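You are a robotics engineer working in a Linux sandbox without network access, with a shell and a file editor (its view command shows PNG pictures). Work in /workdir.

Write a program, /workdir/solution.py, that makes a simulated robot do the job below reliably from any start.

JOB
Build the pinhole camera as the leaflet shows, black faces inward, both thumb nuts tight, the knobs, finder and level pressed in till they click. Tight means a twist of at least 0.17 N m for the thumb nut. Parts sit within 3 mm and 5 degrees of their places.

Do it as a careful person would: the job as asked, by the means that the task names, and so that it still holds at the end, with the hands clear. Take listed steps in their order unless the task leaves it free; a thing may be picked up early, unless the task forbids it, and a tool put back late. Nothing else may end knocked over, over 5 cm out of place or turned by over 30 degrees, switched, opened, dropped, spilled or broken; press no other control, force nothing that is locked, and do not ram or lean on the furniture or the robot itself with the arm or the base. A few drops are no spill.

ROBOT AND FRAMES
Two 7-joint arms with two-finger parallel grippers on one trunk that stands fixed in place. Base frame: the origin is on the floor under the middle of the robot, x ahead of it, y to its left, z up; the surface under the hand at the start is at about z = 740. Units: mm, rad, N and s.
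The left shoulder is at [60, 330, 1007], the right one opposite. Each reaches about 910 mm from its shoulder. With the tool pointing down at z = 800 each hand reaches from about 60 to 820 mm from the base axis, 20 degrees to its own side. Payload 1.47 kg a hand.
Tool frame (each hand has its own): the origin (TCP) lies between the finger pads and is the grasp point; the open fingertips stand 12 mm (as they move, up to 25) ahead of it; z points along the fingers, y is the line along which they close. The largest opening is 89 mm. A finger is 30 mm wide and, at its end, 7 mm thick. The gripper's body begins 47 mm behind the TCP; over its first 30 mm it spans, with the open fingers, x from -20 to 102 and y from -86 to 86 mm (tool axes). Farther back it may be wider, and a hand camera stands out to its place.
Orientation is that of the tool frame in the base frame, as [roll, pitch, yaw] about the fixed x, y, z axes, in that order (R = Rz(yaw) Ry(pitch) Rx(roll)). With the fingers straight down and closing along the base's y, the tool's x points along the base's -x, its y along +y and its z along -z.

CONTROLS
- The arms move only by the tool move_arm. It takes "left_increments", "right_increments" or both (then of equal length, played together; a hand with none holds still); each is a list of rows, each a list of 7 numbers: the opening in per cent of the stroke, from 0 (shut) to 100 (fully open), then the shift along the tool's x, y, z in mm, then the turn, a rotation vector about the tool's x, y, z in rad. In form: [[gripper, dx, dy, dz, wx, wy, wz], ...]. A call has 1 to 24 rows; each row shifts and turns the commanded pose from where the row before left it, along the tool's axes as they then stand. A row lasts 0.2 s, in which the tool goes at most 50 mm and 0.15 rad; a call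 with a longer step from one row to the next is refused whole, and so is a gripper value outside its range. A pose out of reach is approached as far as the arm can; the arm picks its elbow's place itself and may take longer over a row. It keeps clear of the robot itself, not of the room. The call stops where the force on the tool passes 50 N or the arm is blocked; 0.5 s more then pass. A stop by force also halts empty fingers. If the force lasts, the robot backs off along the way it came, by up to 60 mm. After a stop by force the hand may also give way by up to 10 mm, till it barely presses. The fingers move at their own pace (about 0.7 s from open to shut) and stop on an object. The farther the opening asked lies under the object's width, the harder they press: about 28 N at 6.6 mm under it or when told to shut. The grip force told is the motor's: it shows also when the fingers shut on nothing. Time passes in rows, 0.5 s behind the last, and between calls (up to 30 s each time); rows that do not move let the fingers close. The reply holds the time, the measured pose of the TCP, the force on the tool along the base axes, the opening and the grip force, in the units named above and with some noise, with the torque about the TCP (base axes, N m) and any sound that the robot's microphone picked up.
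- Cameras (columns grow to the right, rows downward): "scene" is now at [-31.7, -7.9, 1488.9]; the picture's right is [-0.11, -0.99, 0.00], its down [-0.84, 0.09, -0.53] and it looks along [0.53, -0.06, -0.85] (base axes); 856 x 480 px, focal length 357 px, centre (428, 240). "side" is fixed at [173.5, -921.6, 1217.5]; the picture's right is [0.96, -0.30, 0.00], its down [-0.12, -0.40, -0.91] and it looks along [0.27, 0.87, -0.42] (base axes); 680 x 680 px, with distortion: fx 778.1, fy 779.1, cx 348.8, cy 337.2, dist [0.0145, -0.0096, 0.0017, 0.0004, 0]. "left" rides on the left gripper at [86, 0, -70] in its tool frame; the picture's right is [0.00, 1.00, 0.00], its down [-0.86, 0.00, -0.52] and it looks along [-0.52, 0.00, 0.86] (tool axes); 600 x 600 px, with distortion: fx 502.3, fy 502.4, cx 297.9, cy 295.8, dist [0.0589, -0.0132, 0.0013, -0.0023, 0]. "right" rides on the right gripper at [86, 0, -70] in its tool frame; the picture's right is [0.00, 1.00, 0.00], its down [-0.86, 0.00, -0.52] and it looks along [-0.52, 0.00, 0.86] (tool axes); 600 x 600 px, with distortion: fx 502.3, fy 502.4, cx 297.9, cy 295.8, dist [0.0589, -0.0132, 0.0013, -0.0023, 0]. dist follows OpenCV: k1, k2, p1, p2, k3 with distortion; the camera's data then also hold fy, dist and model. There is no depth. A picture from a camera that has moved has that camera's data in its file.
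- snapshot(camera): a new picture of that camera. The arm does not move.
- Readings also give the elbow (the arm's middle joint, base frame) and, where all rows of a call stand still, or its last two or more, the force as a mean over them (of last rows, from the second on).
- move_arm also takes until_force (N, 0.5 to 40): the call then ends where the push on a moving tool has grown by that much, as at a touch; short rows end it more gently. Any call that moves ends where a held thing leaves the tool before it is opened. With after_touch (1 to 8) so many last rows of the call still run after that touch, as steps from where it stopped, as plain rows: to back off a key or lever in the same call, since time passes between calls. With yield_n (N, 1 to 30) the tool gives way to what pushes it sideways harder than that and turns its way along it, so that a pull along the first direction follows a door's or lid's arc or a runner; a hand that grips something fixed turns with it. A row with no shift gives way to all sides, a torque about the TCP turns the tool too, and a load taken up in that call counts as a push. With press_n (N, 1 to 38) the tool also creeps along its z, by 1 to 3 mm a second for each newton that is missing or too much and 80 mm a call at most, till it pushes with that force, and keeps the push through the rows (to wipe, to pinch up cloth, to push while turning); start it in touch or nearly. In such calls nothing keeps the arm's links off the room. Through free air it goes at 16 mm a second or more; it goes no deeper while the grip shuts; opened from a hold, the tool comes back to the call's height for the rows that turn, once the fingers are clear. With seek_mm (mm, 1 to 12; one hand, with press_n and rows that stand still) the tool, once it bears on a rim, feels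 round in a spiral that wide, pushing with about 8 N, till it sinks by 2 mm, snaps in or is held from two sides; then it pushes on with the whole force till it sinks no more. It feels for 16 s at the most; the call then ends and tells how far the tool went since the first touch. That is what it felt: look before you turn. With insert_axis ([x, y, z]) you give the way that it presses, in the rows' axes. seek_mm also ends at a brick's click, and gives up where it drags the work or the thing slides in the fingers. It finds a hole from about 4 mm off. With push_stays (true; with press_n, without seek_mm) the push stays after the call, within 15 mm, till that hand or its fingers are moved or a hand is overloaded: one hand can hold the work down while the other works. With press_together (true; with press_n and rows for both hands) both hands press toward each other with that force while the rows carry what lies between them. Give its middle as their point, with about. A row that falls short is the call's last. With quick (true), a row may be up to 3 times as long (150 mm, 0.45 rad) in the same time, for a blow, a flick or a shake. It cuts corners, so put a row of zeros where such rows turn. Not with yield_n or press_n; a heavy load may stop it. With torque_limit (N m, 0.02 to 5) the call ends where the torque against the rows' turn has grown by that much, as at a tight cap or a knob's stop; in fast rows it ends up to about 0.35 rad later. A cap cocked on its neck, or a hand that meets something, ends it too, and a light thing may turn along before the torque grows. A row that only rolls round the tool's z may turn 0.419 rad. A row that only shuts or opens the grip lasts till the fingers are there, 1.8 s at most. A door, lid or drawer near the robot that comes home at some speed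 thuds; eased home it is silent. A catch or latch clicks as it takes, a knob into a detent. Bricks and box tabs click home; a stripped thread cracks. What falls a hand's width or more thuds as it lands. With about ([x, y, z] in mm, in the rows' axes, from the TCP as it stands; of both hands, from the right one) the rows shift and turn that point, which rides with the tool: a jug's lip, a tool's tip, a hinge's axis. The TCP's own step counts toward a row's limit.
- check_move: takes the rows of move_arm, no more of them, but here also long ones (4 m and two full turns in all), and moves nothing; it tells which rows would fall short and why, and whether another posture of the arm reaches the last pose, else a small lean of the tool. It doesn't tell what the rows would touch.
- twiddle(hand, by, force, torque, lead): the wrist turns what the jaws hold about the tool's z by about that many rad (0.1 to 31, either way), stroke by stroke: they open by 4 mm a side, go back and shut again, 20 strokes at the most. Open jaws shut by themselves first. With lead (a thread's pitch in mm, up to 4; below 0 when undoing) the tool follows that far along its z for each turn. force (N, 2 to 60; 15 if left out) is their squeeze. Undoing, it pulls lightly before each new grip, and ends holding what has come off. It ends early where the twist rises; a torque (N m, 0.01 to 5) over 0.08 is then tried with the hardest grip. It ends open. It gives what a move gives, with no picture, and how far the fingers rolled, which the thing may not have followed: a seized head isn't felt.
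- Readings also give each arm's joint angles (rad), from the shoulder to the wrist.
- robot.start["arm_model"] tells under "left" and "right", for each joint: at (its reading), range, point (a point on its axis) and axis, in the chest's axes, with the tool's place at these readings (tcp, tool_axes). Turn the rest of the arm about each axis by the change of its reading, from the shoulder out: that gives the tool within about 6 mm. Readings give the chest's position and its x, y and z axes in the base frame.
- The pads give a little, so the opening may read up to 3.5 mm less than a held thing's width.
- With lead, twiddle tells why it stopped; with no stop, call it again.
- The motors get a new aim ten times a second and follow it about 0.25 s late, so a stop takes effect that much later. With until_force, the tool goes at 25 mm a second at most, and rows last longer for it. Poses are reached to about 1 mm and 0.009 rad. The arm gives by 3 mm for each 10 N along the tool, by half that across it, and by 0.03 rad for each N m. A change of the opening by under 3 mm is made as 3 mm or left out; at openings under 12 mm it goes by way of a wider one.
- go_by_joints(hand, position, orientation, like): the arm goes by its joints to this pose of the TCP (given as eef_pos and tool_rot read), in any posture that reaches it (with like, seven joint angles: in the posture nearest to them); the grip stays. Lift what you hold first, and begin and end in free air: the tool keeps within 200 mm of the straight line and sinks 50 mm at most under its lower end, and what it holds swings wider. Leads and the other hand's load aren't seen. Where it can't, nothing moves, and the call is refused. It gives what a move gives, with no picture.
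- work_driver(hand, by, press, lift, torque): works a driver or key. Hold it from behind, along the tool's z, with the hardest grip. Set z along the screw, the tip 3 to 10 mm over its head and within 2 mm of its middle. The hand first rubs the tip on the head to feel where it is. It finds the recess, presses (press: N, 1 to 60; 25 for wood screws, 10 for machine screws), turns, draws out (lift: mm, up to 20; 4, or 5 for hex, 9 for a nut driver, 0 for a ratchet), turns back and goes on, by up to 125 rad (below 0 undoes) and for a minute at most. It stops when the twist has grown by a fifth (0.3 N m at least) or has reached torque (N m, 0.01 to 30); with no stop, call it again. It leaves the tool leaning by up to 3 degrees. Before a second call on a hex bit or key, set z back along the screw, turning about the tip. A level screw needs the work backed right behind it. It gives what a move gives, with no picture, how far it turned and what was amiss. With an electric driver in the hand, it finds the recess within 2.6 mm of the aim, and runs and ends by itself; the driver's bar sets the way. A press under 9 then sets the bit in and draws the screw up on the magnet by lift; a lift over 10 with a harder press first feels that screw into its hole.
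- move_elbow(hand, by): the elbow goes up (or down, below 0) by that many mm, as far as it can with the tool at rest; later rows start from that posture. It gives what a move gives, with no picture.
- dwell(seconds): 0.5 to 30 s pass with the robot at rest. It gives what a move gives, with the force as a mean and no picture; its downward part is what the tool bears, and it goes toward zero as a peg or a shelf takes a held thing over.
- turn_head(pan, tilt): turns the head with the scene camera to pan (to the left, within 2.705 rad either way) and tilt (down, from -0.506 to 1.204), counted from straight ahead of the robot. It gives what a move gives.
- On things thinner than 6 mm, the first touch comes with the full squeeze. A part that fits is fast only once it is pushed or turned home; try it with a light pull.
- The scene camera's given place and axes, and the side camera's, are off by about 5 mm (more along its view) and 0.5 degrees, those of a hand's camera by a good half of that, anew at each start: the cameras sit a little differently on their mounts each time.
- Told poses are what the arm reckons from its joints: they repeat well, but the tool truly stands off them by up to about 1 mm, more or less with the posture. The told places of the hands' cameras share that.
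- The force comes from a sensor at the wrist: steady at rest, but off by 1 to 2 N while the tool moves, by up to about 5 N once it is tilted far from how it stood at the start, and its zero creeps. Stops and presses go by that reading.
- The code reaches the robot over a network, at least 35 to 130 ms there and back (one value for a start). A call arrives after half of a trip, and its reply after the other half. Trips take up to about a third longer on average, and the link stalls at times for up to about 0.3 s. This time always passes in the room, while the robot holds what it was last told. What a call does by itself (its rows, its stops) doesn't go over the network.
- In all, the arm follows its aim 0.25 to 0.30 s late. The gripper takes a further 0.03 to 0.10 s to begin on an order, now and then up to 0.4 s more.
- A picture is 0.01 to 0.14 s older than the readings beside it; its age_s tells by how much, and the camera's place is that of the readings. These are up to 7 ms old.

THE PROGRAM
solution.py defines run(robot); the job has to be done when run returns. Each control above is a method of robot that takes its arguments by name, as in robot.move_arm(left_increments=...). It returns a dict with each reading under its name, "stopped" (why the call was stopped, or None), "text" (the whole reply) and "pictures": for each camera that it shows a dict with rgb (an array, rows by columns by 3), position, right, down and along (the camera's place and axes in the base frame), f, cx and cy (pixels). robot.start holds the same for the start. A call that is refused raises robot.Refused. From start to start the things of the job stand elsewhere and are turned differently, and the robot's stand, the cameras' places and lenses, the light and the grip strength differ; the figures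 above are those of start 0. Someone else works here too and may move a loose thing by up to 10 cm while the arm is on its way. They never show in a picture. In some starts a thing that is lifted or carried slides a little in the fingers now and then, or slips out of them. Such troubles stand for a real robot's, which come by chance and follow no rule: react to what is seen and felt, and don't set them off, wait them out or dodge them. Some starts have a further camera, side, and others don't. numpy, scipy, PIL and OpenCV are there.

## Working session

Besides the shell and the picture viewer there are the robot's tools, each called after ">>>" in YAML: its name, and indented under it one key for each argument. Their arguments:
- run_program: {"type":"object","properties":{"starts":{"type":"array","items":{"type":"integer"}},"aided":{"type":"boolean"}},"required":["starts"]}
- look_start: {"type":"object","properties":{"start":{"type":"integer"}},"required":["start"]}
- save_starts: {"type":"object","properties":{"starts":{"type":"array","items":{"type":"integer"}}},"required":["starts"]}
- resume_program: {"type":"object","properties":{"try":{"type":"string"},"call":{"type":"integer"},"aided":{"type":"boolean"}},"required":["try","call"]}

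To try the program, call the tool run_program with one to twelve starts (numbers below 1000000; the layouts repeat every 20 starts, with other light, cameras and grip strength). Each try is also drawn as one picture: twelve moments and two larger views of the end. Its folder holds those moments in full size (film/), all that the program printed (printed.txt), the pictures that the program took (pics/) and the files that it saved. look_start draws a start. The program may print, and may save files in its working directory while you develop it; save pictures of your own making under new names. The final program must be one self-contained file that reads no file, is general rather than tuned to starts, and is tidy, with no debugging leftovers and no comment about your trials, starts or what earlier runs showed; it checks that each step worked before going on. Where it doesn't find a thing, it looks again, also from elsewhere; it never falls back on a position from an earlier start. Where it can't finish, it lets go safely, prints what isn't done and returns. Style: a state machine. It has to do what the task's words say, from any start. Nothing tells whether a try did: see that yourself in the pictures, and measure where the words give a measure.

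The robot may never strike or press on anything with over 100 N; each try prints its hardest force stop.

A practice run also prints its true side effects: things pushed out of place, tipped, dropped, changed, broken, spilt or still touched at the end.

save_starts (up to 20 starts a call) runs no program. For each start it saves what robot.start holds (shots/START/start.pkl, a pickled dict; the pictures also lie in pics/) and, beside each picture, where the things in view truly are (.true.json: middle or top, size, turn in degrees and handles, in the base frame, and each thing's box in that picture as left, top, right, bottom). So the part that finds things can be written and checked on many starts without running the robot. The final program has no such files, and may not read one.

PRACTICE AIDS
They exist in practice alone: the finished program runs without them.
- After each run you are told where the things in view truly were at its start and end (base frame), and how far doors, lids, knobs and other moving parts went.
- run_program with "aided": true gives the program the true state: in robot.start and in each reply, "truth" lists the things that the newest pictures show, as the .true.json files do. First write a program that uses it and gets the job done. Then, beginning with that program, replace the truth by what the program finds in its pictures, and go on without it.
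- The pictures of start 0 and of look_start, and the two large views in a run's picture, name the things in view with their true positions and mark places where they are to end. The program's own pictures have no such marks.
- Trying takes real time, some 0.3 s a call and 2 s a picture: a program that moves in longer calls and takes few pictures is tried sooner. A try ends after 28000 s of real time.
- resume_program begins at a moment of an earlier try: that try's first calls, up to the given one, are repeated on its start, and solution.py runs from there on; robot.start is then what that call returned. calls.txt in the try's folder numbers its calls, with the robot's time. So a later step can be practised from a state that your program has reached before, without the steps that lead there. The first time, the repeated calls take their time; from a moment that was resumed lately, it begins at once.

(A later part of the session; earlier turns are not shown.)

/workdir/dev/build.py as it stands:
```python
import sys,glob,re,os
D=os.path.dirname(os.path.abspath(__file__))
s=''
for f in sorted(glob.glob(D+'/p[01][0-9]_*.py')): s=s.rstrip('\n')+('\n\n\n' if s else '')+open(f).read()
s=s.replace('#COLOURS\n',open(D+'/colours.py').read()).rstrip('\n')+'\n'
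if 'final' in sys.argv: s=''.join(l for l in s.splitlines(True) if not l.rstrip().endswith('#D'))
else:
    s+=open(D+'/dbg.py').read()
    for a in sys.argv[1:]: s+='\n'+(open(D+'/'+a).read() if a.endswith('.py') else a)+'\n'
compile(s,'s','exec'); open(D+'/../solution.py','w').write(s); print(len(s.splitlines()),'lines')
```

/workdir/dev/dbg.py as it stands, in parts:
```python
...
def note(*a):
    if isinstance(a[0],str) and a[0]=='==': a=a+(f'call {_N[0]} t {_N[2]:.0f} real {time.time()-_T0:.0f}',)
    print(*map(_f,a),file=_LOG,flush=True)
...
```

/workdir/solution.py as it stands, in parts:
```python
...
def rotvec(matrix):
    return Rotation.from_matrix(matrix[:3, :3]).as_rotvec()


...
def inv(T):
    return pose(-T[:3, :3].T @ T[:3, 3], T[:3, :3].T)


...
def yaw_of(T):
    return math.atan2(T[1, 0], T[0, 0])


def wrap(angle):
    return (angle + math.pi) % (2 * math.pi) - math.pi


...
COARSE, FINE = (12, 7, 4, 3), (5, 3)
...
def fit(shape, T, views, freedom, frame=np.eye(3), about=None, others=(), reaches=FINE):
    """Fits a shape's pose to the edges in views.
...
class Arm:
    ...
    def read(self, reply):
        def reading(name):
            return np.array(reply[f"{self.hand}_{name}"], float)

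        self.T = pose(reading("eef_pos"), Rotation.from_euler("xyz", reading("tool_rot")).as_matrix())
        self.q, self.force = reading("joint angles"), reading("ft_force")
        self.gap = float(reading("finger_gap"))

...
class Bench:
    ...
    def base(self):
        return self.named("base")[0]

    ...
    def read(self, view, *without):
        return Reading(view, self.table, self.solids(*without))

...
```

```bash
cd /workdir; wc -l solution.py; python /tmp/lint.py; grep -n "share" solution.py | head -30; grep -n "count" solution.py | head -30
```

```text
3005 solution.py
unused []
locate_host {'share'}
fit_load {'share'}
verify {'count'}
unknown set()
attrs never read set()
long []
['    def is_open(self, point):', '                finds = [find for find in finds if find.evidence > 0 and self.is_open(find.middle)]', '                print(f"{state.__name__}: {trouble}")', '        print("Not done: " + ", ".join(left) if left else "The camera is built.")']
710:    Returns the pose, the share of its edges that the pictures bear out, and the evidence for it:
737:    Returns the camera's pose in the tool frame, the thing's pose and the share of edges borne out.
766:# Each paint as blobs in hues(): its share, then the three middles and the three spreads.
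838:            share, middle, spread = np.hsplit(np.array(blobs), (1, 4))
840:            self.odds[:, PAINT[name]] = density @ share[:, 0] / STRAY
1072:        """The share of the thing that lies before a known backdrop in at least one of the pictures."""
1103:    finds, shares = (first, second), [0.0, 0.0]
1108:            shares[k] += (tracks[k].match(finds[k].T, width)[2][own] - 0.3).sum()
1110:    lead = shares[1] - shares[0] + 100 * (second.support - first.support) + votes / 25
1281:        share = np.linspace(0, 0.8, 5)[:, None]
1282:        return points[5] + share * (points[3] - points[5]), np.full(5, 58.0)
1458:    shares = np.arange(1, count)[:, None] / count
1459:    turns = chain.forward(q0 + shares * (Q[0] - q0))[0][:, :3, :3]
1460:    places = start[:3, 3] + shares * (goal - start)[:3, 3]
1472:        path = [shift(-pull * share, 0, max(level - T[2, 3], 0)) @ T for share, T in zip(arch, straight)]
2068:        passed, end = np.vstack([upper + share * stroke for share in np.linspace(0.1, 1, 10)]), centre + stroke
2094:            path = [raised(tool, 25)] + [pose(share * stroke + 2.5 * UP) @ tool for share in np.linspace(0, 1, 7)]
2287:                mount, T, share = calibrate(base.kind.shape, level(T), views, arm.mount, offsets)
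2288:            results.append((share, mount, T))
2289:        share, mount, T = max(results, key=lambda result: result[0], default=(0, None, None))
2290:        if share < 0.62:
2303:        T, share, evidence = fitted(base.T, 1.2)
2304:        if share < 0.55:
2313:                T, share, evidence = moved
2314:        if evidence > (18 if share > 0.42 else 30):
2344:        T, share, _ = fit(host, bench.base.T, [view], (0.4, 0.4, 0.6, 0.0002, 0.0002, 0.004), bench.base.T[:3, :3],
2367:        T, share, evidence = max(results, key=lambda result: result[2] - slide_cost(shape, start, result[0], about))
2413:        for share in np.linspace(0, 1, 1 + math.ceil(norm(stroke) / 12)) if arm.aim[2, 3] - tool[2, 3] < 3 else ():
2414:            arm.follow([pose(share * stroke) @ start], stride=6, until_force=7 if lift > 0 else 12)
2415:            if arm.stopped and share or norm(arm.force - idle) > (10 if lift > 0 else 18):
419:        count = self.spin or 24
420:        spins = [turn(z=2 * math.pi * i / count) for i in range(count)]
680:def snapped(shape, T, view, span, others=(), axes=((1, 0, 0), (0, 1, 0)), count=33):
689:    steps = np.linspace(-span, span, count)
711:    the length of the edges seen less that of those missed, with edges that overlap counted once.
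832:        present = np.bincount(cells.ravel(), minlength=LEVELS ** 3) > 0
904:        Steel counts only where it faces up: elsewhere it mirrors what lies around it."""
918:        counts = inside & (behind != VOID) & (behind != paints[point]) & (z < self.depth[v // 2, u // 2] + 6)
919:        counts &= (paints[point] != PAINT["steel"]) | ((poses[:, 2, :3] @ unit(N).T)[owner, point] > 0.5)
920:        area = counts * facing[owner, point] * view.focal.prod() / z ** 3
922:        return np.array([np.bincount(owner, weights, len(poses)) for weights in (gain * area, area)])
943:def seeds(kind, readings, count, floor, tints=None):
964:        if len(chosen) < count and all(norm(place - other) > 0.7 * size[1] for other in chosen):
973:def nudge(shape, T, reading, span=16.0, count=17):
975:    steps = np.linspace(-span, span, count)
985:        count = 1 if kind.spin == 0 and on_end else 16
987:        for k in range(count // 2 if kind.spin == 2 and on_end else count):
988:            states.append((place[0], place[1], 2 * math.pi * k / count))
1046:        tried = [snapped(shape, pose(centre, rot(yaw * UP) @ rest) @ pose(-shape.centroid), view, 5, others, count=17)
1212:def between(A, B, count):
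1216:            for t in np.arange(1, count + 1) / count]
1421:        """The least room between balls and the solids, counted up to enough."""
1457:    count = int(max(apart(start, goal)[0] / 70, np.abs(Q[0] - q0).max() / 0.35)) + 1
1458:    shares = np.arange(1, count)[:, None] / count
1647:        kind, count, known = KINDS[name], self.missing(name), len(self.things)
1648:        if count > 0:
1650:            places = seeds(kind, readings, count + 3 + len(self.mistakes), self.floor)
1663:            for find in sorted(finds, key=lambda find: -find.merit)[:count]:
1681:        tried = [snapped(kind.shape, T, view, 160, count=55) for T in starts]
2222:        for count, leans in enumerate(((0.4, 0.6, 0.15), (0.6, 0.8, 0.3), (0.8, 0.6), (0.8, 0.6))):
```

```bash
cd /workdir/dev; grep -n "T, share, _ = fit(host" -A6 p*.py; grep -n "T, share, evidence = max(results" -B3 -A6 p*.py; grep -n "for count, leans in enumerate" -B3 -A25 p*.py
```

```text
p10_cell.py:251:        T, share, _ = fit(host, bench.base.T, [view], (0.4, 0.4, 0.6, 0.0002, 0.0002, 0.004), bench.base.T[:3, :3],
p10_cell.py-252-                          others=[(rest, bench.base.T), *others])
p10_cell.py-253-        note("host", (inv(bench.base.T) @ T)[:3, 3], wrap(yaw_of(T) - yaw_of(bench.base.T)) * 57.3, share)  #D
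p10_cell.py-254-        return level(T)
p10_cell.py-255-
p10_cell.py-256-    def fit_load(self, arm, view, H, loose=False):
p10_cell.py-257-        """Fits the pose H of the part in the fingers to a view; returns the pose and its evidence.
p10_cell.py-272-                trials.append((snap(shape, T, view, 12, others, axes.T[::2]), (2, 0.3, 2, roll, 0.05, 0.002)))
p10_cell.py-273-        results = [fit(shape, T, [view], freedom, axes, about, others, COARSE[1:] if loose else FINE)
p10_cell.py-274-                   for T, freedom in trials]
p10_cell.py:275:        T, share, evidence = max(results, key=lambda result: result[2] - slide_cost(shape, start, result[0], about))
p10_cell.py-276-        rise, points = (apply(T @ inv(start), about) - about)[2], apply(T, shape.points)
p10_cell.py-277-        if loose and 0 < rise < 3.5:
p10_cell.py-278-            sight = points[points[:, 2] < points[:, 2].min() + 3].mean(0) - view.eye
p10_cell.py-279-            T = pose(sight * rise / max(-sight[2], 60)) @ T
p10_cell.py-280-        D = inv(view.tool) @ T @ inv(H)  #D
p10_cell.py-281-        note("loose" if loose else "load", apply(D, PINCH) - PINCH, rotvec(D)[:2] * 57.3, share, evidence)  #D
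p10_cell.py-119-    def examine(self, thing):
p10_cell.py-120-        """Looks closely how a thing lies, from more sides while in doubt; tells whether it was found."""
p10_cell.py-121-        views, find = [], None
p10_cell.py:122:        for count, leans in enumerate(((0.4, 0.6, 0.15), (0.6, 0.8, 0.3), (0.8, 0.6), (0.8, 0.6))):
p10_cell.py-123-            view = self.handiest_view(thing.middle, 190 + thing.kind.shape.radius, leans, None, (thing,), views)
p10_cell.py-124-            if view:
p10_cell.py-125-                views.append(view)
p10_cell.py-126-                find = self.bench.refind(thing, views, True)
p10_cell.py-127-                show("inspect", views[-1], find, thing)  #D
p10_cell.py-128-            sure = find is not None and find.merit > 1.4 and find.support > 0.68
p10_cell.py-129-            if (sure or count) and (find is None or find.clear):
p10_cell.py-130-                break
p10_cell.py-131-        if find:
p10_cell.py-132-            thing.T = find.T
p10_cell.py-133-        return find is not None
p10_cell.py-134-
p10_cell.py-135-    def gather(self, names, views, least):
p10_cell.py-136-        """Adds the missing things that views show. Once the work has begun, a close look must bear each one out."""
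p10_cell.py-137-        bench = self.bench
p10_cell.py-138-        readings = [bench.read(view) for view in views]
p10_cell.py-139-        for name in names:
p10_cell.py-140-            for _ in range(3):
p10_cell.py-141-                found = bench.seek(name, readings, least, self.surveyed)
p10_cell.py-142-                false = [thing for thing in found if self.surveyed and not self.examine(thing)]
p10_cell.py-143-                for thing in false:
p10_cell.py-144-                    bench.forget(thing)
p10_cell.py-145-                if not false:
p10_cell.py-146-                    break
p10_cell.py-147-
```

```bash
cd /workdir/dev; grep -n "def verify" -A45 p1*.py | head -80
```

```text
p11_job.py:496:    def verify(self):
p11_job.py-497-        """Looks whether the part sits on its seat, if need be from a second side."""
p11_job.py-498-        bench, shape, view = self.bench, self.kind.shape, self.arm.look()
p11_job.py-499-        pressed = self.kind.name not in CLICKS or self.presses > 1
p11_job.py-500-        for second in (False, True):
p11_job.py-501-            if second:
p11_job.py-502-                top = self.target[:3, 3] + shape.hi[2] * UP
p11_job.py-503-                view = self.view_of(self.arm, top, 190, (0.6, 0.4), None, (bench.base,), [view]) or view
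p11_job.py-504-            self.locate_base(view, [(shape, self.target)])
p11_job.py-505-            seat = bench.base.T @ self.seat
p11_job.py-506-            T, share, count = fit(shape, seat, [view], (0.5, 0.5, 2, 0.005, 0.005, 0.01), about=seat[:3, 3],
p11_job.py-507-                                  others=[bench.base.solid], reaches=COARSE[1:])
p11_job.py-508-            note("verify", (inv(seat) @ T)[:3, 3], rotvec(inv(seat) @ T) * 57.3, share, count)  #D
p11_job.py-509-            show("verify", view, [(shape, T), bench.base.solid])  #D
p11_job.py-510-            if self.fast or pressed and share > 0.42 and apart(seat, T)[0] < 2.7:
p11_job.py-511-                bench.build(self.step)
p11_job.py-512-                self.slack += [self.step] * (self.kind.name == "thumb nut")
p11_job.py-513-                return self.choose
p11_job.py-514-        if self.presses < 1 + (self.kind.name in CLICKS) and self.kind.name != "thumb nut":
p11_job.py-515-            return self.press
p11_job.py-516-        if self.kind.name != "thumb nut" and self.restarts < 3:
p11_job.py-517-            return self.retake
p11_job.py-518-        self.last_seen = seat[:3, 3]
p11_job.py-519-        raise Trouble(f"the {self.kind.name} isn't seen on its seat")
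p11_job.py-520-
p11_job.py-521-    def retake(self):
p11_job.py-522-        """Takes a part that hasn't gone home up again, just where it was let go."""
p11_job.py-523-        arm, plan = self.arm, self.plan
p11_job.py-524-        self.restarts += 1
p11_job.py-525-        plan.pick = Site(plan.place.tool @ inv(plan.grasp.G), plan.place.tool, plan.place.gap, 0.0)
p11_job.py-526-        arm.grip = 100 * plan.pick.gap / STROKE
p11_job.py-527-        if not self.travel(arm, plan.pick.tool @ shift(z=-BACK_OFF)):
p11_job.py-528-            raise Trouble(f"no way back to the {self.kind.name}")
p11_job.py-529-        return self.grip
p11_job.py-530-
p11_job.py-531-    # When something has gone wrong, and at the end
p11_job.py-532-
p11_job.py-533-    def recover(self):
p11_job.py-534-        """Frees the hands and takes the step up anew, or gives up."""
p11_job.py-535-        if self.plan and self.bench.missing(self.kind.name) > 0 and self.last_seen is None:
p11_job.py-536-            self.last_seen = self.arm.T[:3, 3]
p11_job.py-537-        for arm in self.arms:
p11_job.py-538-            if arm.load:
p11_job.py-539-                self.put_down(arm)
p11_job.py-540-            elif not arm.parked:
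p11_job.py-541-                self.withdraw(arm)
```

```bash
cd /workdir/dev; python - <<'E'
import re
s=open('p10_cell.py').read()
s=s.replace("""        T, share, _ = fit(host, bench.base.T, [view], (0.4, 0.4, 0.6, 0.0002, 0.0002, 0.004), bench.base.T[:3, :3],
                          others=[(rest, bench.base.T), *others])
        note("host", (inv(bench.base.T) @ T)[:3, 3], wrap(yaw_of(T) - yaw_of(bench.base.T)) * 57.3, share)  #D""",
"""        T = fit(host, bench.base.T, [view], (0.4, 0.4, 0.6, 0.0002, 0.0002, 0.004), bench.base.T[:3, :3],
                others=[(rest, bench.base.T), *others])[0]
        note("host", (inv(bench.base.T) @ T)[:3, 3], wrap(yaw_of(T) - yaw_of(bench.base.T)) * 57.3)  #D""")
s=s.replace("T, share, evidence = max(results, key=lambda result: result[2] - slide_cost","T, _, evidence = max(results, key=lambda result: result[2] - slide_cost")
s=s.replace("rotvec(D)[:2] * 57.3, share, evidence)  #D","rotvec(D)[:2] * 57.3, _, evidence)  #D")
open('p10_cell.py','w').write(s)
s=open('p11_job.py').read()
s=s.replace("""            T, share, count = fit(shape, seat, [view], (0.5, 0.5, 2, 0.005, 0.005, 0.01), about=seat[:3, 3],
                                  others=[bench.base.solid], reaches=COARSE[1:])""","""            T, share, _ = fit(shape, seat, [view], (0.5, 0.5, 2, 0.005, 0.005, 0.01), about=seat[:3, 3],
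                              others=[bench.base.solid], reaches=COARSE[1:])""").replace("* 57.3, share, count)  #D","* 57.3, share, _)  #D")
open('p11_job.py','w').write(s)
E
cp /workdir/solution.py /tmp/prev_final.py; python build.py final; python /tmp/lint.py; diff /tmp/prev_final.py /workdir/solution.py; cd /workdir; python -c "import solution"; rm -rf __pycache__; mkdir -p dev/old13; cp dev/*.py dev/old13/; cp solution.py dev/old13/solution_final.py
```

```text
3005 lines
unused []
unknown set()
attrs never read set()
long []
['    def is_open(self, point):', '                finds = [find for find in finds if find.evidence > 0 and self.is_open(find.middle)]', '                print(f"{state.__name__}: {trouble}")', '        print("Not done: " + ", ".join(left) if left else "The camera is built.")']
2344,2345c2344,2345
<         T, share, _ = fit(host, bench.base.T, [view], (0.4, 0.4, 0.6, 0.0002, 0.0002, 0.004), bench.base.T[:3, :3],
<                           others=[(rest, bench.base.T), *others])
---
>         T = fit(host, bench.base.T, [view], (0.4, 0.4, 0.6, 0.0002, 0.0002, 0.004), bench.base.T[:3, :3],
>                 others=[(rest, bench.base.T), *others])[0]
2367c2367
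<         T, share, evidence = max(results, key=lambda result: result[2] - slide_cost(shape, start, result[0], about))
---
>         T, _, evidence = max(results, key=lambda result: result[2] - slide_cost(shape, start, result[0], about))
2935,2936c2935,2936
<             T, share, count = fit(shape, seat, [view], (0.5, 0.5, 2, 0.005, 0.005, 0.01), about=seat[:3, 3],
<                                   others=[bench.base.solid], reaches=COARSE[1:])
---
>             T, share, _ = fit(shape, seat, [view], (0.5, 0.5, 2, 0.005, 0.005, 0.01), about=seat[:3, 3],
>                               others=[bench.base.solid], reaches=COARSE[1:])
```

```bash
cd /workdir; ls; for r in 037 041; do ls -d */*${r}* 2>/dev/null | head -3; done; for d in $(ls -d tries/037* tries/041* runs/037* runs/041* 2>/dev/null); do stat -c '%w %y %n' $d | cut -c12-19,48-56,72-; done
```

```text
dev
old8
pics
runs
shots
solution.py
start0
v
runs/037_start76
runs/037_start77
runs/037_start78
runs/041_start123
runs/041_start124
runs/041_start125
21:53:2122:06:23. runs/037_start76
21:54:0622:40:41. runs/037_start77
21:54:4922:36:23. runs/037_start78
21:54:0722:34:49. runs/037_start79
21:53:2322:33:10. runs/037_start80
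21:53:2422:38:42. runs/037_start81
21:54:4722:36:43. runs/037_start82
21:54:0822:34:40. runs/037_start83
21:53:2422:37:18. runs/037_start85
21:54:4722:34:06. runs/037_start86
21:54:0722:36:02. runs/037_start90
21:54:4922:37:59. runs/037_start95
03:14:0404:06:32. runs/041_start123
03:13:3604:04:49. runs/041_start124
03:14:0404:02:12. runs/041_start125
03:13:3603:29:49. runs/041_start126
03:13:3703:40:51. runs/041_start127
03:14:0503:51:52. runs/041_start128
03:14:0303:55:00. runs/041_start129
03:13:3704:03:52. runs/041_start130
```

>>> run_program:
  starts: [131,132,133,134,135,136,137,138,139,140,141,142]

```text
start 131: the program ran to its end; ended at 1494 s after 876 calls; force stops 0; side effects: none; picture: runs/042_start131/film.png
truly, at the start (base frame, mm): camera base middle [454.0, 28.0, 790.0], turned 165.0 degrees; end block middle [641.0, 111.0, 775.0], turned 75.0 degrees; light baffle middle [498.0, 450.0, 778.0], turned 6.0 degrees; film roller middle [429.0, -265.0, 790.0], turned -93.0 degrees; end block middle [714.0, -167.0, 775.0], turned -42.0 degrees; light baffle middle [506.0, 370.0, 778.0], turned 6.0 degrees; film roller middle [426.0, -325.0, 790.0], turned -93.0 degrees; film roll middle [634.0, -23.0, 772.0], turned 46.0 degrees; empty spool middle [518.0, 261.0, 794.0], turned -84.0 degrees; front panel middle [374.0, 191.0, 749.0], turned -114.0 degrees; window panel middle [657.0, 422.0, 779.0], turned -84.0 degrees; pinhole plate middle [597.0, 269.0, 778.0], turned -84.0 degrees; sliding shutter middle [671.0, 277.0, 792.0], turned -84.0 degrees; top plate middle [572.0, -237.0, 772.0], turned -93.0 degrees; thumb nut middle [386.0, -233.0, 747.0], turned -118.0 degrees; thumb nut middle [491.0, -329.0, 765.0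], turned 95.0 degrees
truly, at the end (base frame, mm): camera base middle [447.0, 34.0, 790.0], turned 161.0 degrees; end block middle [523.0, 8.0, 789.0], turned -19.0 degrees; light baffle middle [420.0, 51.0, 788.0], turned -20.0 degrees; film roller middle [470.0, 10.0, 786.0], turned -82.0 degrees; end block middle [372.0, 61.0, 789.0], turned 161.0 degrees; light baffle middle [478.0, 31.0, 788.0], turned 160.0 degrees; film roller middle [412.0, 30.0, 786.0], turned -64.0 degrees; film roll middle [497.0, 17.0, 787.0], turned -170.0 degrees; empty spool middle [397.0, 52.0, 786.0], turned -109.0 degrees; front panel middle [456.0, 58.0, 789.0], turned 161.0 degrees; window panel middle [439.0, 10.0, 789.0], turned -19.0 degrees; pinhole plate middle [455.0, 53.0, 788.0], turned 161.0 degrees; sliding shutter middle [458.0, 63.0, 802.0], turned -19.0 degrees; top plate middle [447.0, 34.0, 828.0], turned 161.0 degrees; thumb nut middle [522.0, 8.0, 839.0], turned 2.0 degrees; thumb nut middle [371.0, 61.0, 839.0], turned -165.0 degrees
set_down: the part has slipped out of the fingers
grip: the grip missed
The camera is built.

start 132: the program ran to its end; ended at 2276 s after 1247 calls; force stops 0; side effects: none; picture: runs/042_start132/film.png
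truly, at the start (base frame, mm): camera base middle [483.0, -54.0, 790.0], turned -161.0 degrees; end block middle [638.0, -66.0, 775.0], turned 162.0 degrees; light baffle middle [471.0, 410.0, 778.0], turned 7.0 degrees; film roller middle [480.0, -310.0, 790.0], turned -90.0 degrees; end block middle [420.0, 68.0, 775.0], turned -152.0 degrees; light baffle middle [482.0, 331.0, 778.0], turned 7.0 degrees; film roller middle [480.0, -370.0, 790.0], turned -90.0 degrees; film roll middle [349.0, 146.0, 772.0], turned 88.0 degrees; empty spool middle [496.0, 222.0, 794.0], turned -83.0 degrees; front panel middle [567.0, 82.0, 749.0], turned 152.0 degrees; window panel middle [631.0, 386.0, 779.0], turned -83.0 degrees; pinhole plate middle [575.0, 232.0, 778.0], turned -83.0 degrees; sliding shutter middle [649.0, 242.0, 792.0], turned -83.0 degrees; top plate middle [622.0, -275.0, 772.0], turned -90.0 degrees; thumb nut middle [529.0, -373.0, 765.0], turned -12.0 degrees; thumb nut middle [688.0, -6.0, 747.0], turned 79.0 degrees
truly, at the end (base frame, mm): camera base middle [484.0, -51.0, 790.0], turned -164.0 degrees; end block middle [561.0, -29.0, 789.0], turned 15.0 degrees; light baffle middle [452.0, -53.0, 788.0], turned 16.0 degrees; film roller middle [518.0, -57.0, 786.0], turned -77.0 degrees; end block middle [407.0, -73.0, 789.0], turned -163.0 degrees; light baffle middle [512.0, -36.0, 788.0], turned -164.0 degrees; film roller middle [458.0, -75.0, 786.0], turned -36.0 degrees; film roll middle [535.0, -36.0, 786.0], turned -161.0 degrees; empty spool middle [433.0, -66.0, 786.0], turned -120.0 degrees; front panel middle [478.0, -26.0, 789.0], turned -164.0 degrees; window panel middle [491.0, -75.0, 789.0], turned 16.0 degrees; pinhole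 plate middle [479.0, -31.0, 788.0], turned -164.0 degrees; sliding shutter middle [649.0, 242.0, 792.0], turned -83.0 degrees; top plate middle [484.0, -51.0, 828.0], turned -164.0 degrees; thumb nut middle [407.0, -73.0, 839.0], turned -177.0 degrees; thumb nut middle [560.0, -28.0, 839.0], turned -168.0 degrees
carry: the part has slipped out of the fingers
shove: no way to take the knob
grip: the fingers met something
grip: the fingers met something
search: no knob is found
search: no knob is found
search: no knob is found
search: no knob is found
search: no knob is found
search: no knob is found
search: no knob is found
search: no knob is found
search: no knob is found
Not done: knob, level, finder, shutter

start 133: the program ran to its end; ended at 1245 s after 730 calls; force stops 0; side effects: none; picture: runs/042_start133/film.png
truly, at the start (base frame, mm): camera base middle [493.0, -57.0, 790.0], turned -91.0 degrees; end block middle [341.0, -60.0, 775.0], turned 174.0 degrees; light baffle middle [451.0, 383.0, 778.0], turned -4.0 degrees; film roller middle [432.0, -355.0, 790.0], turned -86.0 degrees; end block middle [655.0, 76.0, 775.0], turned 144.0 degrees; light baffle middle [445.0, 303.0, 778.0], turned -4.0 degrees; film roller middle [437.0, -415.0, 790.0], turned -86.0 degrees; film roll middle [371.0, 282.0, 772.0], turned 132.0 degrees; empty spool middle [438.0, 194.0, 794.0], turned -94.0 degrees; front panel middle [352.0, 428.0, 749.0], turned -87.0 degrees; window panel middle [602.0, 327.0, 779.0], turned -94.0 degrees; pinhole plate middle [517.0, 188.0, 778.0], turned -94.0 degrees; sliding shutter middle [591.0, 183.0, 792.0], turned -94.0 degrees; top plate middle [572.0, -310.0, 772.0], turned -86.0 degrees;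 thumb nut middle [372.0, -477.0, 747.0], turned 28.0 degrees; thumb nut middle [590.0, -125.0, 747.0], turned 134.0 degrees
truly, at the end (base frame, mm): camera base middle [494.0, -57.0, 790.0], turned -89.0 degrees; end block middle [496.0, -137.0, 789.0], turned -89.0 degrees; light baffle middle [488.0, -88.0, 788.0], turned -89.0 degrees; film roller middle [509.0, -26.0, 786.0], turned -69.0 degrees; end block middle [493.0, 23.0, 789.0], turned 91.0 degrees; light baffle middle [487.0, -26.0, 788.0], turned -89.0 degrees; film roller middle [510.0, -88.0, 786.0], turned -44.0 degrees; film roll middle [493.0, -4.0, 786.0], turned 44.0 degrees; empty spool middle [495.0, -110.0, 786.0], turned -107.0 degrees; front panel middle [469.0, -58.0, 789.0], turned -89.0 degrees; window panel middle [519.0, -56.0, 789.0], turned 91.0 degrees; pinhole plate middle [474.0, -58.0, 788.0], turned -89.0 degrees; sliding shutter middle [464.0, -58.0, 802.0], turned -89.0 degrees; top plate middle [494.0, -57.0, 828.0], turned -89.0 degrees; thumb nut middle [495.0, -137.0, 839.0], turned -131.0 degrees; thumb nut middle [493.0, 23.0, 839.0], turned -134.0 degrees
The camera is built.

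start 134: the program ran to its end; ended at 1426 s after 812 calls; force stops 0; side effects: none; picture: runs/042_start134/film.png
truly, at the start (base frame, mm): camera base middle [286.0, -178.0, 790.0], turned -97.0 degrees; end block middle [380.0, 12.0, 775.0], turned 98.0 degrees; light baffle middle [363.0, 361.0, 778.0], turned -1.0 degrees; film roller middle [385.0, -360.0, 790.0], turned -90.0 degrees; end block middle [615.0, 54.0, 775.0], turned 45.0 degrees; light baffle middle [361.0, 281.0, 778.0], turned -1.0 degrees; film roller middle [386.0, -420.0, 790.0], turned -90.0 degrees; film roll middle [276.0, 223.0, 772.0], turned -74.0 degrees; empty spool middle [359.0, 171.0, 794.0], turned -91.0 degrees; front panel middle [601.0, 226.0, 775.0], turned -114.0 degrees; window panel middle [517.0, 312.0, 779.0], turned -91.0 degrees; pinhole plate middle [438.0, 169.0, 778.0], turned -91.0 degrees; sliding shutter middle [512.0, 167.0, 792.0], turned -91.0 degrees; top plate middle [527.0, -325.0, 772.0], turned -90.0 degrees; thumb nut middle [389.0, -107.0, 747.0], turned 146.0 degrees; thumb nut middle [324.0, -497.0, 747.0], turned 54.0 degrees
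truly, at the end (base frame, mm): camera base middle [286.0, -178.0, 790.0], turned -98.0 degrees; end block middle [297.0, -99.0, 789.0], turned 82.0 degrees; light baffle middle [275.0, -208.0, 788.0], turned 83.0 degrees; film roller middle [306.0, -150.0, 786.0], turned -61.0 degrees; end block middle [276.0, -257.0, 789.0], turned -97.0 degrees; light baffle middle [284.0, -147.0, 788.0], turned -98.0 degrees; film roller middle [298.0, -211.0, 786.0], turned -63.0 degrees; film roll middle [293.0, -126.0, 786.0], turned -38.0 degrees; empty spool middle [279.0, -231.0, 786.0], turned -75.0 degrees; front panel middle [261.0, -175.0, 789.0], turned -98.0 degrees; window panel middle [311.0, -182.0, 789.0], turned 82.0 degrees; pinhole plate middle [266.0, -176.0, 788.0], turned -98.0 degrees; sliding shutter middle [256.0, -175.0, 802.0], turned -97.0 degrees; top plate middle [286.0, -178.0, 828.0], turned -98.0 degrees; thumb nut middle [297.0, -99.0, 839.0], turned -99.0 degrees; thumb nut middle [275.0, -258.0, 839.0], turned -126.0 degrees
unjam: the end block sticks 9.2 mm over its seat
The camera is built.

start 135: the program ran to its end; ended at 1412 s after 783 calls; force stops 0; side effects: none; picture: runs/042_start135/film.png
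truly, at the start (base frame, mm): camera base middle [506.0, -62.0, 790.0], turned 103.0 degrees; end block middle [381.0, -125.0, 775.0], turned 83.0 degrees; light baffle middle [414.0, 342.0, 778.0], turned 1.0 degrees; film roller middle [430.0, -360.0, 790.0], turned -90.0 degrees; end block middle [319.0, -30.0, 775.0], turned 172.0 degrees; light baffle middle [415.0, 262.0, 778.0], turned 1.0 degrees; film roller middle [430.0, -420.0, 790.0], turned -90.0 degrees; film roll middle [608.0, -28.0, 772.0], turned -130.0 degrees; empty spool middle [418.0, 152.0, 794.0], turned -89.0 degrees; front panel middle [770.0, 213.0, 749.0], turned -95.0 degrees; window panel middle [570.0, 300.0, 779.0], turned -89.0 degrees; pinhole plate middle [497.0, 154.0, 778.0], turned -89.0 degrees; sliding shutter middle [572.0, 155.0, 792.0], turned -89.0 degrees; top plate middle [572.0, -325.0, 772.0], turned -90.0 degrees; thumb nut middle [635.0, -111.0, 747.0], turned -122.0 degrees; thumb nut middle [368.0, -370.0, 747.0], turned -31.0 degrees
truly, at the end (base frame, mm): camera base middle [506.0, -63.0, 790.0], turned 103.0 degrees; end block middle [523.0, -141.0, 789.0], turned -78.0 degrees; light baffle middle [505.0, -31.0, 788.0], turned 104.0 degrees; film roller middle [497.0, -97.0, 786.0], turned -76.0 degrees; end block middle [488.0, 15.0, 789.0], turned 103.0 degrees; light baffle middle [519.0, -91.0, 788.0], turned 103.0 degrees; film roller middle [483.0, -36.0, 786.0], turned -63.0 degrees; film roll middle [517.0, -115.0, 786.0], turned -114.0 degrees; empty spool middle [494.0, -11.0, 786.0], turned -95.0 degrees; front panel middle [530.0, -58.0, 789.0], turned 103.0 degrees; window panel middle [481.0, -69.0, 789.0], turned -77.0 degrees; pinhole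 plate middle [525.0, -59.0, 788.0], turned -77.0 degrees; sliding shutter middle [535.0, -57.0, 802.0], turned -77.0 degrees; top plate middle [506.0, -63.0, 828.0], turned 103.0 degrees; thumb nut middle [523.0, -141.0, 839.0], turned 11.0 degrees; thumb nut middle [488.0, 15.0, 839.0], turned 148.0 degrees
grip: the part has slipped out of the fingers
grip: the fingers met something
The camera is built.

start 136: the program ran to its end; ended at 1450 s after 830 calls; force stops 0; side effects: none; picture: runs/042_start136/film.png
truly, at the start (base frame, mm): camera base middle [527.0, -121.0, 790.0], turned -100.0 degrees; end block middle [733.0, 171.0, 775.0], turned 102.0 degrees; light baffle middle [451.0, 337.0, 778.0], turned -7.0 degrees; film roller middle [480.0, -410.0, 790.0], turned -90.0 degrees; end block middle [751.0, -394.0, 775.0], turned -123.0 degrees; light baffle middle [441.0, 258.0, 778.0], turned -7.0 degrees; film roller middle [480.0, -470.0, 790.0], turned -90.0 degrees; film roll middle [471.0, 28.0, 772.0], turned 36.0 degrees; empty spool middle [428.0, 148.0, 794.0], turned -97.0 degrees; front panel middle [630.0, 45.0, 775.0], turned -179.0 degrees; window panel middle [599.0, 274.0, 779.0], turned -97.0 degrees; pinhole plate middle [507.0, 139.0, 778.0], turned -97.0 degrees; sliding shutter middle [581.0, 130.0, 792.0], turned -97.0 degrees; top plate middle [622.0, -375.0, 772.0], turned -90.0 degrees; thumb nut middle [403.0, -301.0, 747.0], turned 36.0 degrees; thumb nut middle [351.0, -170.0, 747.0], turned 97.0 degrees
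truly, at the end (base frame, mm): camera base middle [528.0, -122.0, 790.0], turned -101.0 degrees; end block middle [543.0, -44.0, 789.0], turned 79.0 degrees; light baffle middle [516.0, -151.0, 788.0], turned -101.0 degrees; film roller middle [549.0, -95.0, 786.0], turned -65.0 degrees; end block middle [513.0, -201.0, 789.0], turned -101.0 degrees; light baffle middle [527.0, -91.0, 788.0], turned -101.0 degrees; film roller middle [538.0, -156.0, 786.0], turned -41.0 degrees; film roll middle [537.0, -71.0, 786.0], turned -74.0 degrees; empty spool middle [517.0, -174.0, 786.0], turned -119.0 degrees; front panel middle [503.0, -118.0, 789.0], turned -101.0 degrees; window panel middle [553.0, -127.0, 789.0], turned 79.0 degrees; pinhole plate middle [508.0, -119.0, 788.0], turned -101.0 degrees; sliding shutter middle [498.0, -118.0, 802.0], turned -101.0 degrees; top plate middle [528.0, -123.0, 828.0], turned -101.0 degrees; thumb nut middle [512.0, -201.0, 839.0], turned 129.0 degrees; thumb nut middle [543.0, -44.0, 839.0], turned 161.0 degrees
carry: the part has slipped out of the fingers
grip: the part has slipped out of the fingers
The camera is built.

start 137: the program ran to its end; ended at 1360 s after 1089 calls; force stops 0; side effects: none; picture: runs/042_start137/film.png
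truly, at the start (base frame, mm): camera base middle [333.0, -130.0, 790.0], turned 18.0 degrees; end block middle [274.0, 163.0, 775.0], turned -33.0 degrees; light baffle middle [412.0, 297.0, 778.0], turned 14.0 degrees; film roller middle [391.0, -450.0, 790.0], turned -89.0 degrees; end block middle [554.0, -130.0, 775.0], turned 126.0 degrees; light baffle middle [431.0, 220.0, 778.0], turned 14.0 degrees; film roller middle [391.0, -510.0, 790.0], turned -89.0 degrees; film roll middle [500.0, 10.0, 772.0], turned 31.0 degrees; empty spool middle [458.0, 113.0, 794.0], turned -76.0 degrees; front panel middle [302.0, 21.0, 749.0], turned -71.0 degrees; window panel middle [574.0, 291.0, 779.0], turned -76.0 degrees; pinhole plate middle [535.0, 132.0, 778.0], turned -76.0 degrees; sliding shutter middle [607.0, 150.0, 792.0], turned -76.0 degrees; top plate middle [532.0, -414.0, 772.0], turned -89.0 degrees; thumb nut middle [437.0, 25.0, 747.0], turned -121.0 degrees; thumb nut middle [345.0, -427.0, 747.0], turned 1.0 degrees
truly, at the end (base frame, mm): camera base middle [330.0, -135.0, 790.0], turned 22.0 degrees; end block middle [520.0, -80.0, 775.0], turned -30.0 degrees; light baffle middle [361.0, -130.0, 788.0], turned 22.0 degrees; film roller middle [296.0, -132.0, 786.0], turned -26.0 degrees; end block middle [256.0, -165.0, 789.0], turned -158.0 degrees; light baffle middle [304.0, -153.0, 788.0], turned 22.0 degrees; film roller middle [352.0, -109.0, 786.0], turned -43.0 degrees; film roll middle [282.0, -155.0, 786.0], turned 29.0 degrees; empty spool middle [379.0, -115.0, 786.0], turned -95.0 degrees; front panel middle [302.0, 21.0, 749.0], turned -71.0 degrees; window panel middle [574.0, 291.0, 779.0], turned -76.0 degrees; pinhole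 plate middle [536.0, 132.0, 778.0], turned -76.0 degrees; sliding shutter middle [607.0, 150.0, 792.0], turned -76.0 degrees; top plate middle [532.0, -414.0, 772.0], turned -89.0 degrees; thumb nut middle [437.0, 25.0, 747.0], turned -121.0 degrees; thumb nut middle [345.0, -427.0, 747.0], turned 0.0 degrees
carry: the part has slipped out of the fingers
carry: the part has slipped out of the fingers
grip: the grip missed
grip: the fingers met something
grip: the part has slipped out of the fingers
unjam: the end block sticks 9.3 mm over its seat
unjam: the end block sticks 9.4 mm over its seat
unjam: the end block sticks 9.0 mm over its seat
unjam: the end block sticks 9.4 mm over its seat
unjam: the end block sticks 9.3 mm over its seat
unjam: the end block sticks 9.2 mm over its seat
unjam: the end block sticks 9.1 mm over its seat
unjam: the end block sticks 9.3 mm over its seat
Not done: end block, front panel, window panel, pinhole plate, top plate, thumb nut, thumb nut, knob, knob, level, finder, shutter

start 138: the program ran to its end; ended at 1038 s after 759 calls; force stops 1, the hardest at 50 N; side effects: pc board0 tipped; pc board0 on the floor; pc shutter on the floor; picture: runs/042_start138/film.png
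truly, at the start (base frame, mm): camera base middle [476.0, -67.0, 790.0], turned 10.0 degrees; end block middle [729.0, -317.0, 775.0], turned 2.0 degrees; light baffle middle [493.0, 284.0, 778.0], turned 2.0 degrees; film roller middle [442.0, -317.0, 790.0], turned -96.0 degrees; end block middle [649.0, -125.0, 775.0], turned -90.0 degrees; light baffle middle [496.0, 204.0, 778.0], turned 2.0 degrees; film roller middle [436.0, -377.0, 790.0], turned -96.0 degrees; film roll middle [349.0, -110.0, 772.0], turned -167.0 degrees; empty spool middle [501.0, 94.0, 794.0], turned -88.0 degrees; front panel middle [515.0, 385.0, 775.0], turned 10.0 degrees; window panel middle [650.0, 245.0, 779.0], turned -88.0 degrees; pinhole plate middle [580.0, 97.0, 778.0], turned -88.0 degrees; sliding shutter middle [654.0, 100.0, 792.0], turned -88.0 degrees; top plate middle [587.0, -297.0, 772.0], turned -96.0 degrees; thumb nut middle [652.0, -186.0, 747.0], turned 72.0 degrees; thumb nut middle [610.0, 12.0, 747.0], turned 156.0 degrees
truly, at the end (base frame, mm): camera base middle [547.0, 86.0, 790.0], turned 92.0 degrees; end block middle [545.0, 166.0, 789.0], turned 92.0 degrees; light baffle middle [553.0, 117.0, 788.0], turned 92.0 degrees; film roller middle [532.0, 55.0, 786.0], turned -14.0 degrees; end block middle [550.0, 6.0, 789.0], turned -91.0 degrees; light baffle middle [554.0, 55.0, 788.0], turned 92.0 degrees; film roller middle [531.0, 117.0, 786.0], turned -6.0 degrees; film roll middle [549.0, 32.0, 786.0], turned -96.0 degrees; empty spool middle [546.0, 139.0, 786.0], turned -12.0 degrees; front panel middle [572.0, 86.0, 789.0], turned 92.0 degrees; window panel middle [523.0, 86.0, 789.0], turned -88.0 degrees; pinhole plate middle [567.0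, 86.0, 788.0], turned -89.0 degrees; sliding shutter middle [742.0, 908.0, 3.0], turned 81.0 degrees; top plate middle [587.0, -297.0, 772.0], turned -96.0 degrees; thumb nut middle [652.0, -186.0, 747.0], turned 72.0 degrees; thumb nut middle [610.0, 12.0, 747.0], turned 156.0 degrees
unjam: the pinhole plate sticks 66.0 mm over its seat
search: no pinhole plate is found
inspect: the pinhole plate isn't where it was seen
search: no pinhole plate is found
search: no pinhole plate is found
search: no pinhole plate is found
search: no pinhole plate is found
inspect: the pinhole plate isn't where it was seen
Not done: pinhole plate, top plate, thumb nut, thumb nut, knob, knob, level, finder, shutter

start 139: the program ran to its end; ended at 1371 s after 806 calls; force stops 0; side effects: none; picture: runs/042_start139/film.png
truly, at the start (base frame, mm): camera base middle [470.0, 20.0, 790.0], turned -1.0 degrees; end block middle [364.0, 221.0, 775.0], turned -114.0 degrees; light baffle middle [454.0, 477.0, 778.0], turned 1.0 degrees; film roller middle [430.0, -260.0, 790.0], turned -90.0 degrees; end block middle [324.0, -131.0, 775.0], turned -139.0 degrees; light baffle middle [455.0, 397.0, 778.0], turned 1.0 degrees; film roller middle [430.0, -320.0, 790.0], turned -90.0 degrees; film roll middle [336.0, 388.0, 772.0], turned 150.0 degrees; empty spool middle [457.0, 287.0, 794.0], turned -89.0 degrees; front panel middle [535.0, 433.0, 779.0], turned -89.0 degrees; window panel middle [610.0, 434.0, 779.0], turned -89.0 degrees; pinhole plate middle [536.0, 288.0, 778.0], turned -89.0 degrees; sliding shutter middle [610.0, 289.0, 792.0], turned -89.0 degrees; top plate middle [572.0, -225.0, 772.0], turned -90.0 degrees; thumb nut middle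 [347.0, 37.0, 747.0], turned -91.0 degrees; thumb nut middle [548.0, -349.0, 765.0], turned 92.0 degrees
truly, at the end (base frame, mm): camera base middle [471.0, 20.0, 790.0], turned -5.0 degrees; end block middle [551.0, 12.0, 789.0], turned -4.0 degrees; light baffle middle [501.0, 11.0, 788.0], turned -5.0 degrees; film roller middle [441.0, 38.0, 786.0], turned -50.0 degrees; end block middle [391.0, 27.0, 789.0], turned 175.0 degrees; light baffle middle [440.0, 16.0, 788.0], turned 175.0 degrees; film roller middle [503.0, 32.0, 786.0], turned -50.0 degrees; film roll middle [418.0, 25.0, 786.0], turned -123.0 degrees; empty spool middle [523.0, 15.0, 786.0], turned -114.0 degrees; front panel middle [469.0, -6.0, 789.0], turned -5.0 degrees; window panel middle [472.0, 44.0, 789.0], turned 175.0 degrees; pinhole plate middle [470.0, -1.0, 788.0], turned 175.0 degrees; sliding shutter middle [468.0, -11.0, 802.0], turned 175.0 degrees; top plate middle [471.0, 20.0, 828.0], turned -5.0 degrees; thumb nut middle [391.0, 27.0, 839.0], turned 138.0 degrees; thumb nut middle [550.0, 13.0, 839.0], turned -125.0 degrees
The camera is built.

start 140: the program ran to its end; ended at 1370 s after 751 calls; force stops 0; side effects: none; picture: runs/042_start140/film.png
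truly, at the start (base frame, mm): camera base middle [430.0, -100.0, 790.0], turned -90.0 degrees; end block middle [330.0, -160.0, 775.0], turned 109.0 degrees; light baffle middle [441.0, 316.0, 778.0], turned -13.0 degrees; film roller middle [356.0, -448.0, 790.0], turned -91.0 degrees; end block middle [587.0, -79.0, 775.0], turned 77.0 degrees; light baffle middle [424.0, 238.0, 778.0], turned -13.0 degrees; film roller middle [355.0, -508.0, 790.0], turned -91.0 degrees; film roll middle [256.0, 193.0, 772.0], turned -66.0 degrees; empty spool middle [399.0, 130.0, 794.0], turned -103.0 degrees; front panel middle [509.0, 254.0, 779.0], turned -103.0 degrees; window panel middle [582.0, 237.0, 779.0], turned -103.0 degrees; pinhole plate middle [476.0, 113.0, 778.0], turned -103.0 degrees; sliding shutter middle [549.0, 96.0, 792.0], turned -103.0 degrees; top plate middle [499.0, -416.0, 772.0], turned -91.0 degrees; thumb nut middle [501.0, 12.0, 747.0], turned -26.0 degrees; thumb nut middle [351.0, -80.0, 747.0], turned 151.0 degrees
truly, at the end (base frame, mm): camera base middle [428.0, -100.0, 790.0], turned -92.0 degrees; end block middle [425.0, -179.0, 789.0], turned -92.0 degrees; light baffle middle [420.0, -130.0, 788.0], turned -92.0 degrees; film roller middle [445.0, -69.0, 786.0], turned -80.0 degrees; end block middle [431.0, -19.0, 789.0], turned 89.0 degrees; light baffle middle [423.0, -68.0, 788.0], turned -92.0 degrees; film roller middle [442.0, -131.0, 786.0], turned -61.0 degrees; film roll middle [430.0, -47.0, 786.0], turned 175.0 degrees; empty spool middle [425.0, -152.0, 786.0], turned -117.0 degrees; front panel middle [403.0, -98.0, 789.0], turned -92.0 degrees; window panel middle [453.0, -100.0, 789.0], turned 88.0 degrees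; pinhole plate middle [408.0, -98.0, 788.0], turned -92.0 degrees; sliding shutter middle [398.0, -98.0, 802.0], turned -92.0 degrees; top plate middle [428.0, -100.0, 828.0], turned -92.0 degrees; thumb nut middle [431.0, -20.0, 839.0], turned 131.0 degrees; thumb nut middle [425.0, -180.0, 839.0], turned -102.0 degrees
approach: the thumb nut isn't seen before the fingers
inspect: the thumb nut isn't where it was seen
The camera is built.

start 141: the program ran to its end; ended at 1366 s after 788 calls; force stops 0; side effects: none; picture: runs/042_start141/film.png
truly, at the start (base frame, mm): camera base middle [464.0, 74.0, 790.0], turned 88.0 degrees; end block middle [281.0, 109.0, 775.0], turned 99.0 degrees; light baffle middle [438.0, 445.0, 778.0], turned -2.0 degrees; film roller middle [380.0, -210.0, 790.0], turned -90.0 degrees; end block middle [278.0, -223.0, 775.0], turned 6.0 degrees; light baffle middle [435.0, 365.0, 778.0], turned -2.0 degrees; film roller middle [380.0, -270.0, 790.0], turned -90.0 degrees; film roll middle [351.0, 39.0, 772.0], turned -140.0 degrees; empty spool middle [431.0, 255.0, 794.0], turned -92.0 degrees; front panel middle [303.0, 314.0, 749.0], turned 96.0 degrees; window panel middle [591.0, 395.0, 779.0], turned -92.0 degrees; pinhole plate middle [511.0, 252.0, 778.0], turned -92.0 degrees; sliding shutter middle [585.0, 250.0, 792.0], turned -92.0 degrees; top plate middle [522.0, -175.0, 772.0], turned -90.0 degrees; thumb nut middle [481.0, -316.0, 747.0], turned 118.0 degrees; thumb nut middle [261.0, -130.0, 747.0], turned -52.0 degrees
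truly, at the end (base frame, mm): camera base middle [463.0, 72.0, 790.0], turned 84.0 degrees; end block middle [454.0, -7.0, 789.0], turned -97.0 degrees; light baffle middle [473.0, 102.0, 788.0], turned -97.0 degrees; film roller middle [444.0, 43.0, 786.0], turned -111.0 degrees; end block middle [472.0, 152.0, 789.0], turned 84.0 degrees; light baffle middle [466.0, 41.0, 788.0], turned -97.0 degrees; film roller middle [451.0, 105.0, 786.0], turned -4.0 degrees; film roll middle [457.0, 20.0, 786.0], turned -34.0 degrees; empty spool middle [469.0, 125.0, 786.0], turned -78.0 degrees; front panel middle [488.0, 69.0, 789.0], turned 84.0 degrees; window panel middle [439.0, 76.0, 789.0], turned -96.0 degrees; pinhole plate middle [484.0, 69.0, 788.0], turned -96.0 degrees; sliding shutter middle [494.0, 68.0, 802.0], turned -96.0 degrees; top plate middle [464.0, 72.0, 828.0], turned 84.0 degrees; thumb nut middle [472.0, 152.0, 839.0], turned 13.0 degrees; thumb nut middle [454.0, -7.0, 839.0], turned 115.0 degrees
The camera is built.

start 142: the program ran to its end; ended at 1389 s after 800 calls; force stops 0; side effects: none; picture: runs/042_start142/film.png
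truly, at the start (base frame, mm): camera base middle [437.0, 84.0, 790.0], turned -153.0 degrees; end block middle [725.0, -74.0, 775.0], turned 167.0 degrees; light baffle middle [550.0, 519.0, 778.0], turned -1.0 degrees; film roller middle [497.0, -214.0, 790.0], turned -86.0 degrees; end block middle [635.0, 226.0, 775.0], turned 54.0 degrees; light baffle middle [549.0, 439.0, 778.0], turned -1.0 degrees; film roller middle [502.0, -274.0, 790.0], turned -86.0 degrees; film roll middle [521.0, 221.0, 772.0], turned 90.0 degrees; empty spool middle [548.0, 329.0, 794.0], turned -91.0 degrees; front panel middle [428.0, 539.0, 749.0], turned 69.0 degrees; window panel middle [705.0, 472.0, 779.0], turned -91.0 degrees; pinhole plate middle [627.0, 328.0, 778.0], turned -91.0 degrees; sliding shutter middle [702.0, 327.0, 792.0], turned -91.0 degrees; top plate middle [636.0, -168.0, 772.0], turned -86.0 degrees; thumb nut middle [362.0, -168.0, 747.0], turned -101.0 degrees; thumb nut middle [345.0, -49.0, 747.0], turned -77.0 degrees
truly, at the end (base frame, mm): camera base middle [442.0, 78.0, 790.0], turned -151.0 degrees; end block middle [371.0, 40.0, 789.0], turned -151.0 degrees; light baffle middle [411.0, 69.0, 788.0], turned 27.0 degrees; film roller middle [476.0, 79.0, 786.0], turned -41.0 degrees; end block middle [512.0, 116.0, 789.0], turned 29.0 degrees; light baffle middle [466.0, 99.0, 788.0], turned -152.0 degrees; film roller middle [422.0, 50.0, 786.0], turned -44.0 degrees; film roll middle [488.0, 103.0, 786.0], turned 153.0 degrees; empty spool middle [395.0, 53.0, 787.0], turned -126.0 degrees; front panel middle [430.0, 101.0, 789.0], turned -152.0 degrees; window panel middle [454.0, 57.0, 789.0], turned 28.0 degrees; pinhole plate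 middle [432.0, 97.0, 788.0], turned -152.0 degrees; sliding shutter middle [427.0, 105.0, 802.0], turned -152.0 degrees; top plate middle [442.0, 78.0, 828.0], turned -151.0 degrees; thumb nut middle [372.0, 40.0, 839.0], turned 28.0 degrees; thumb nut middle [512.0, 117.0, 839.0], turned 78.0 degrees
The camera is built.
```

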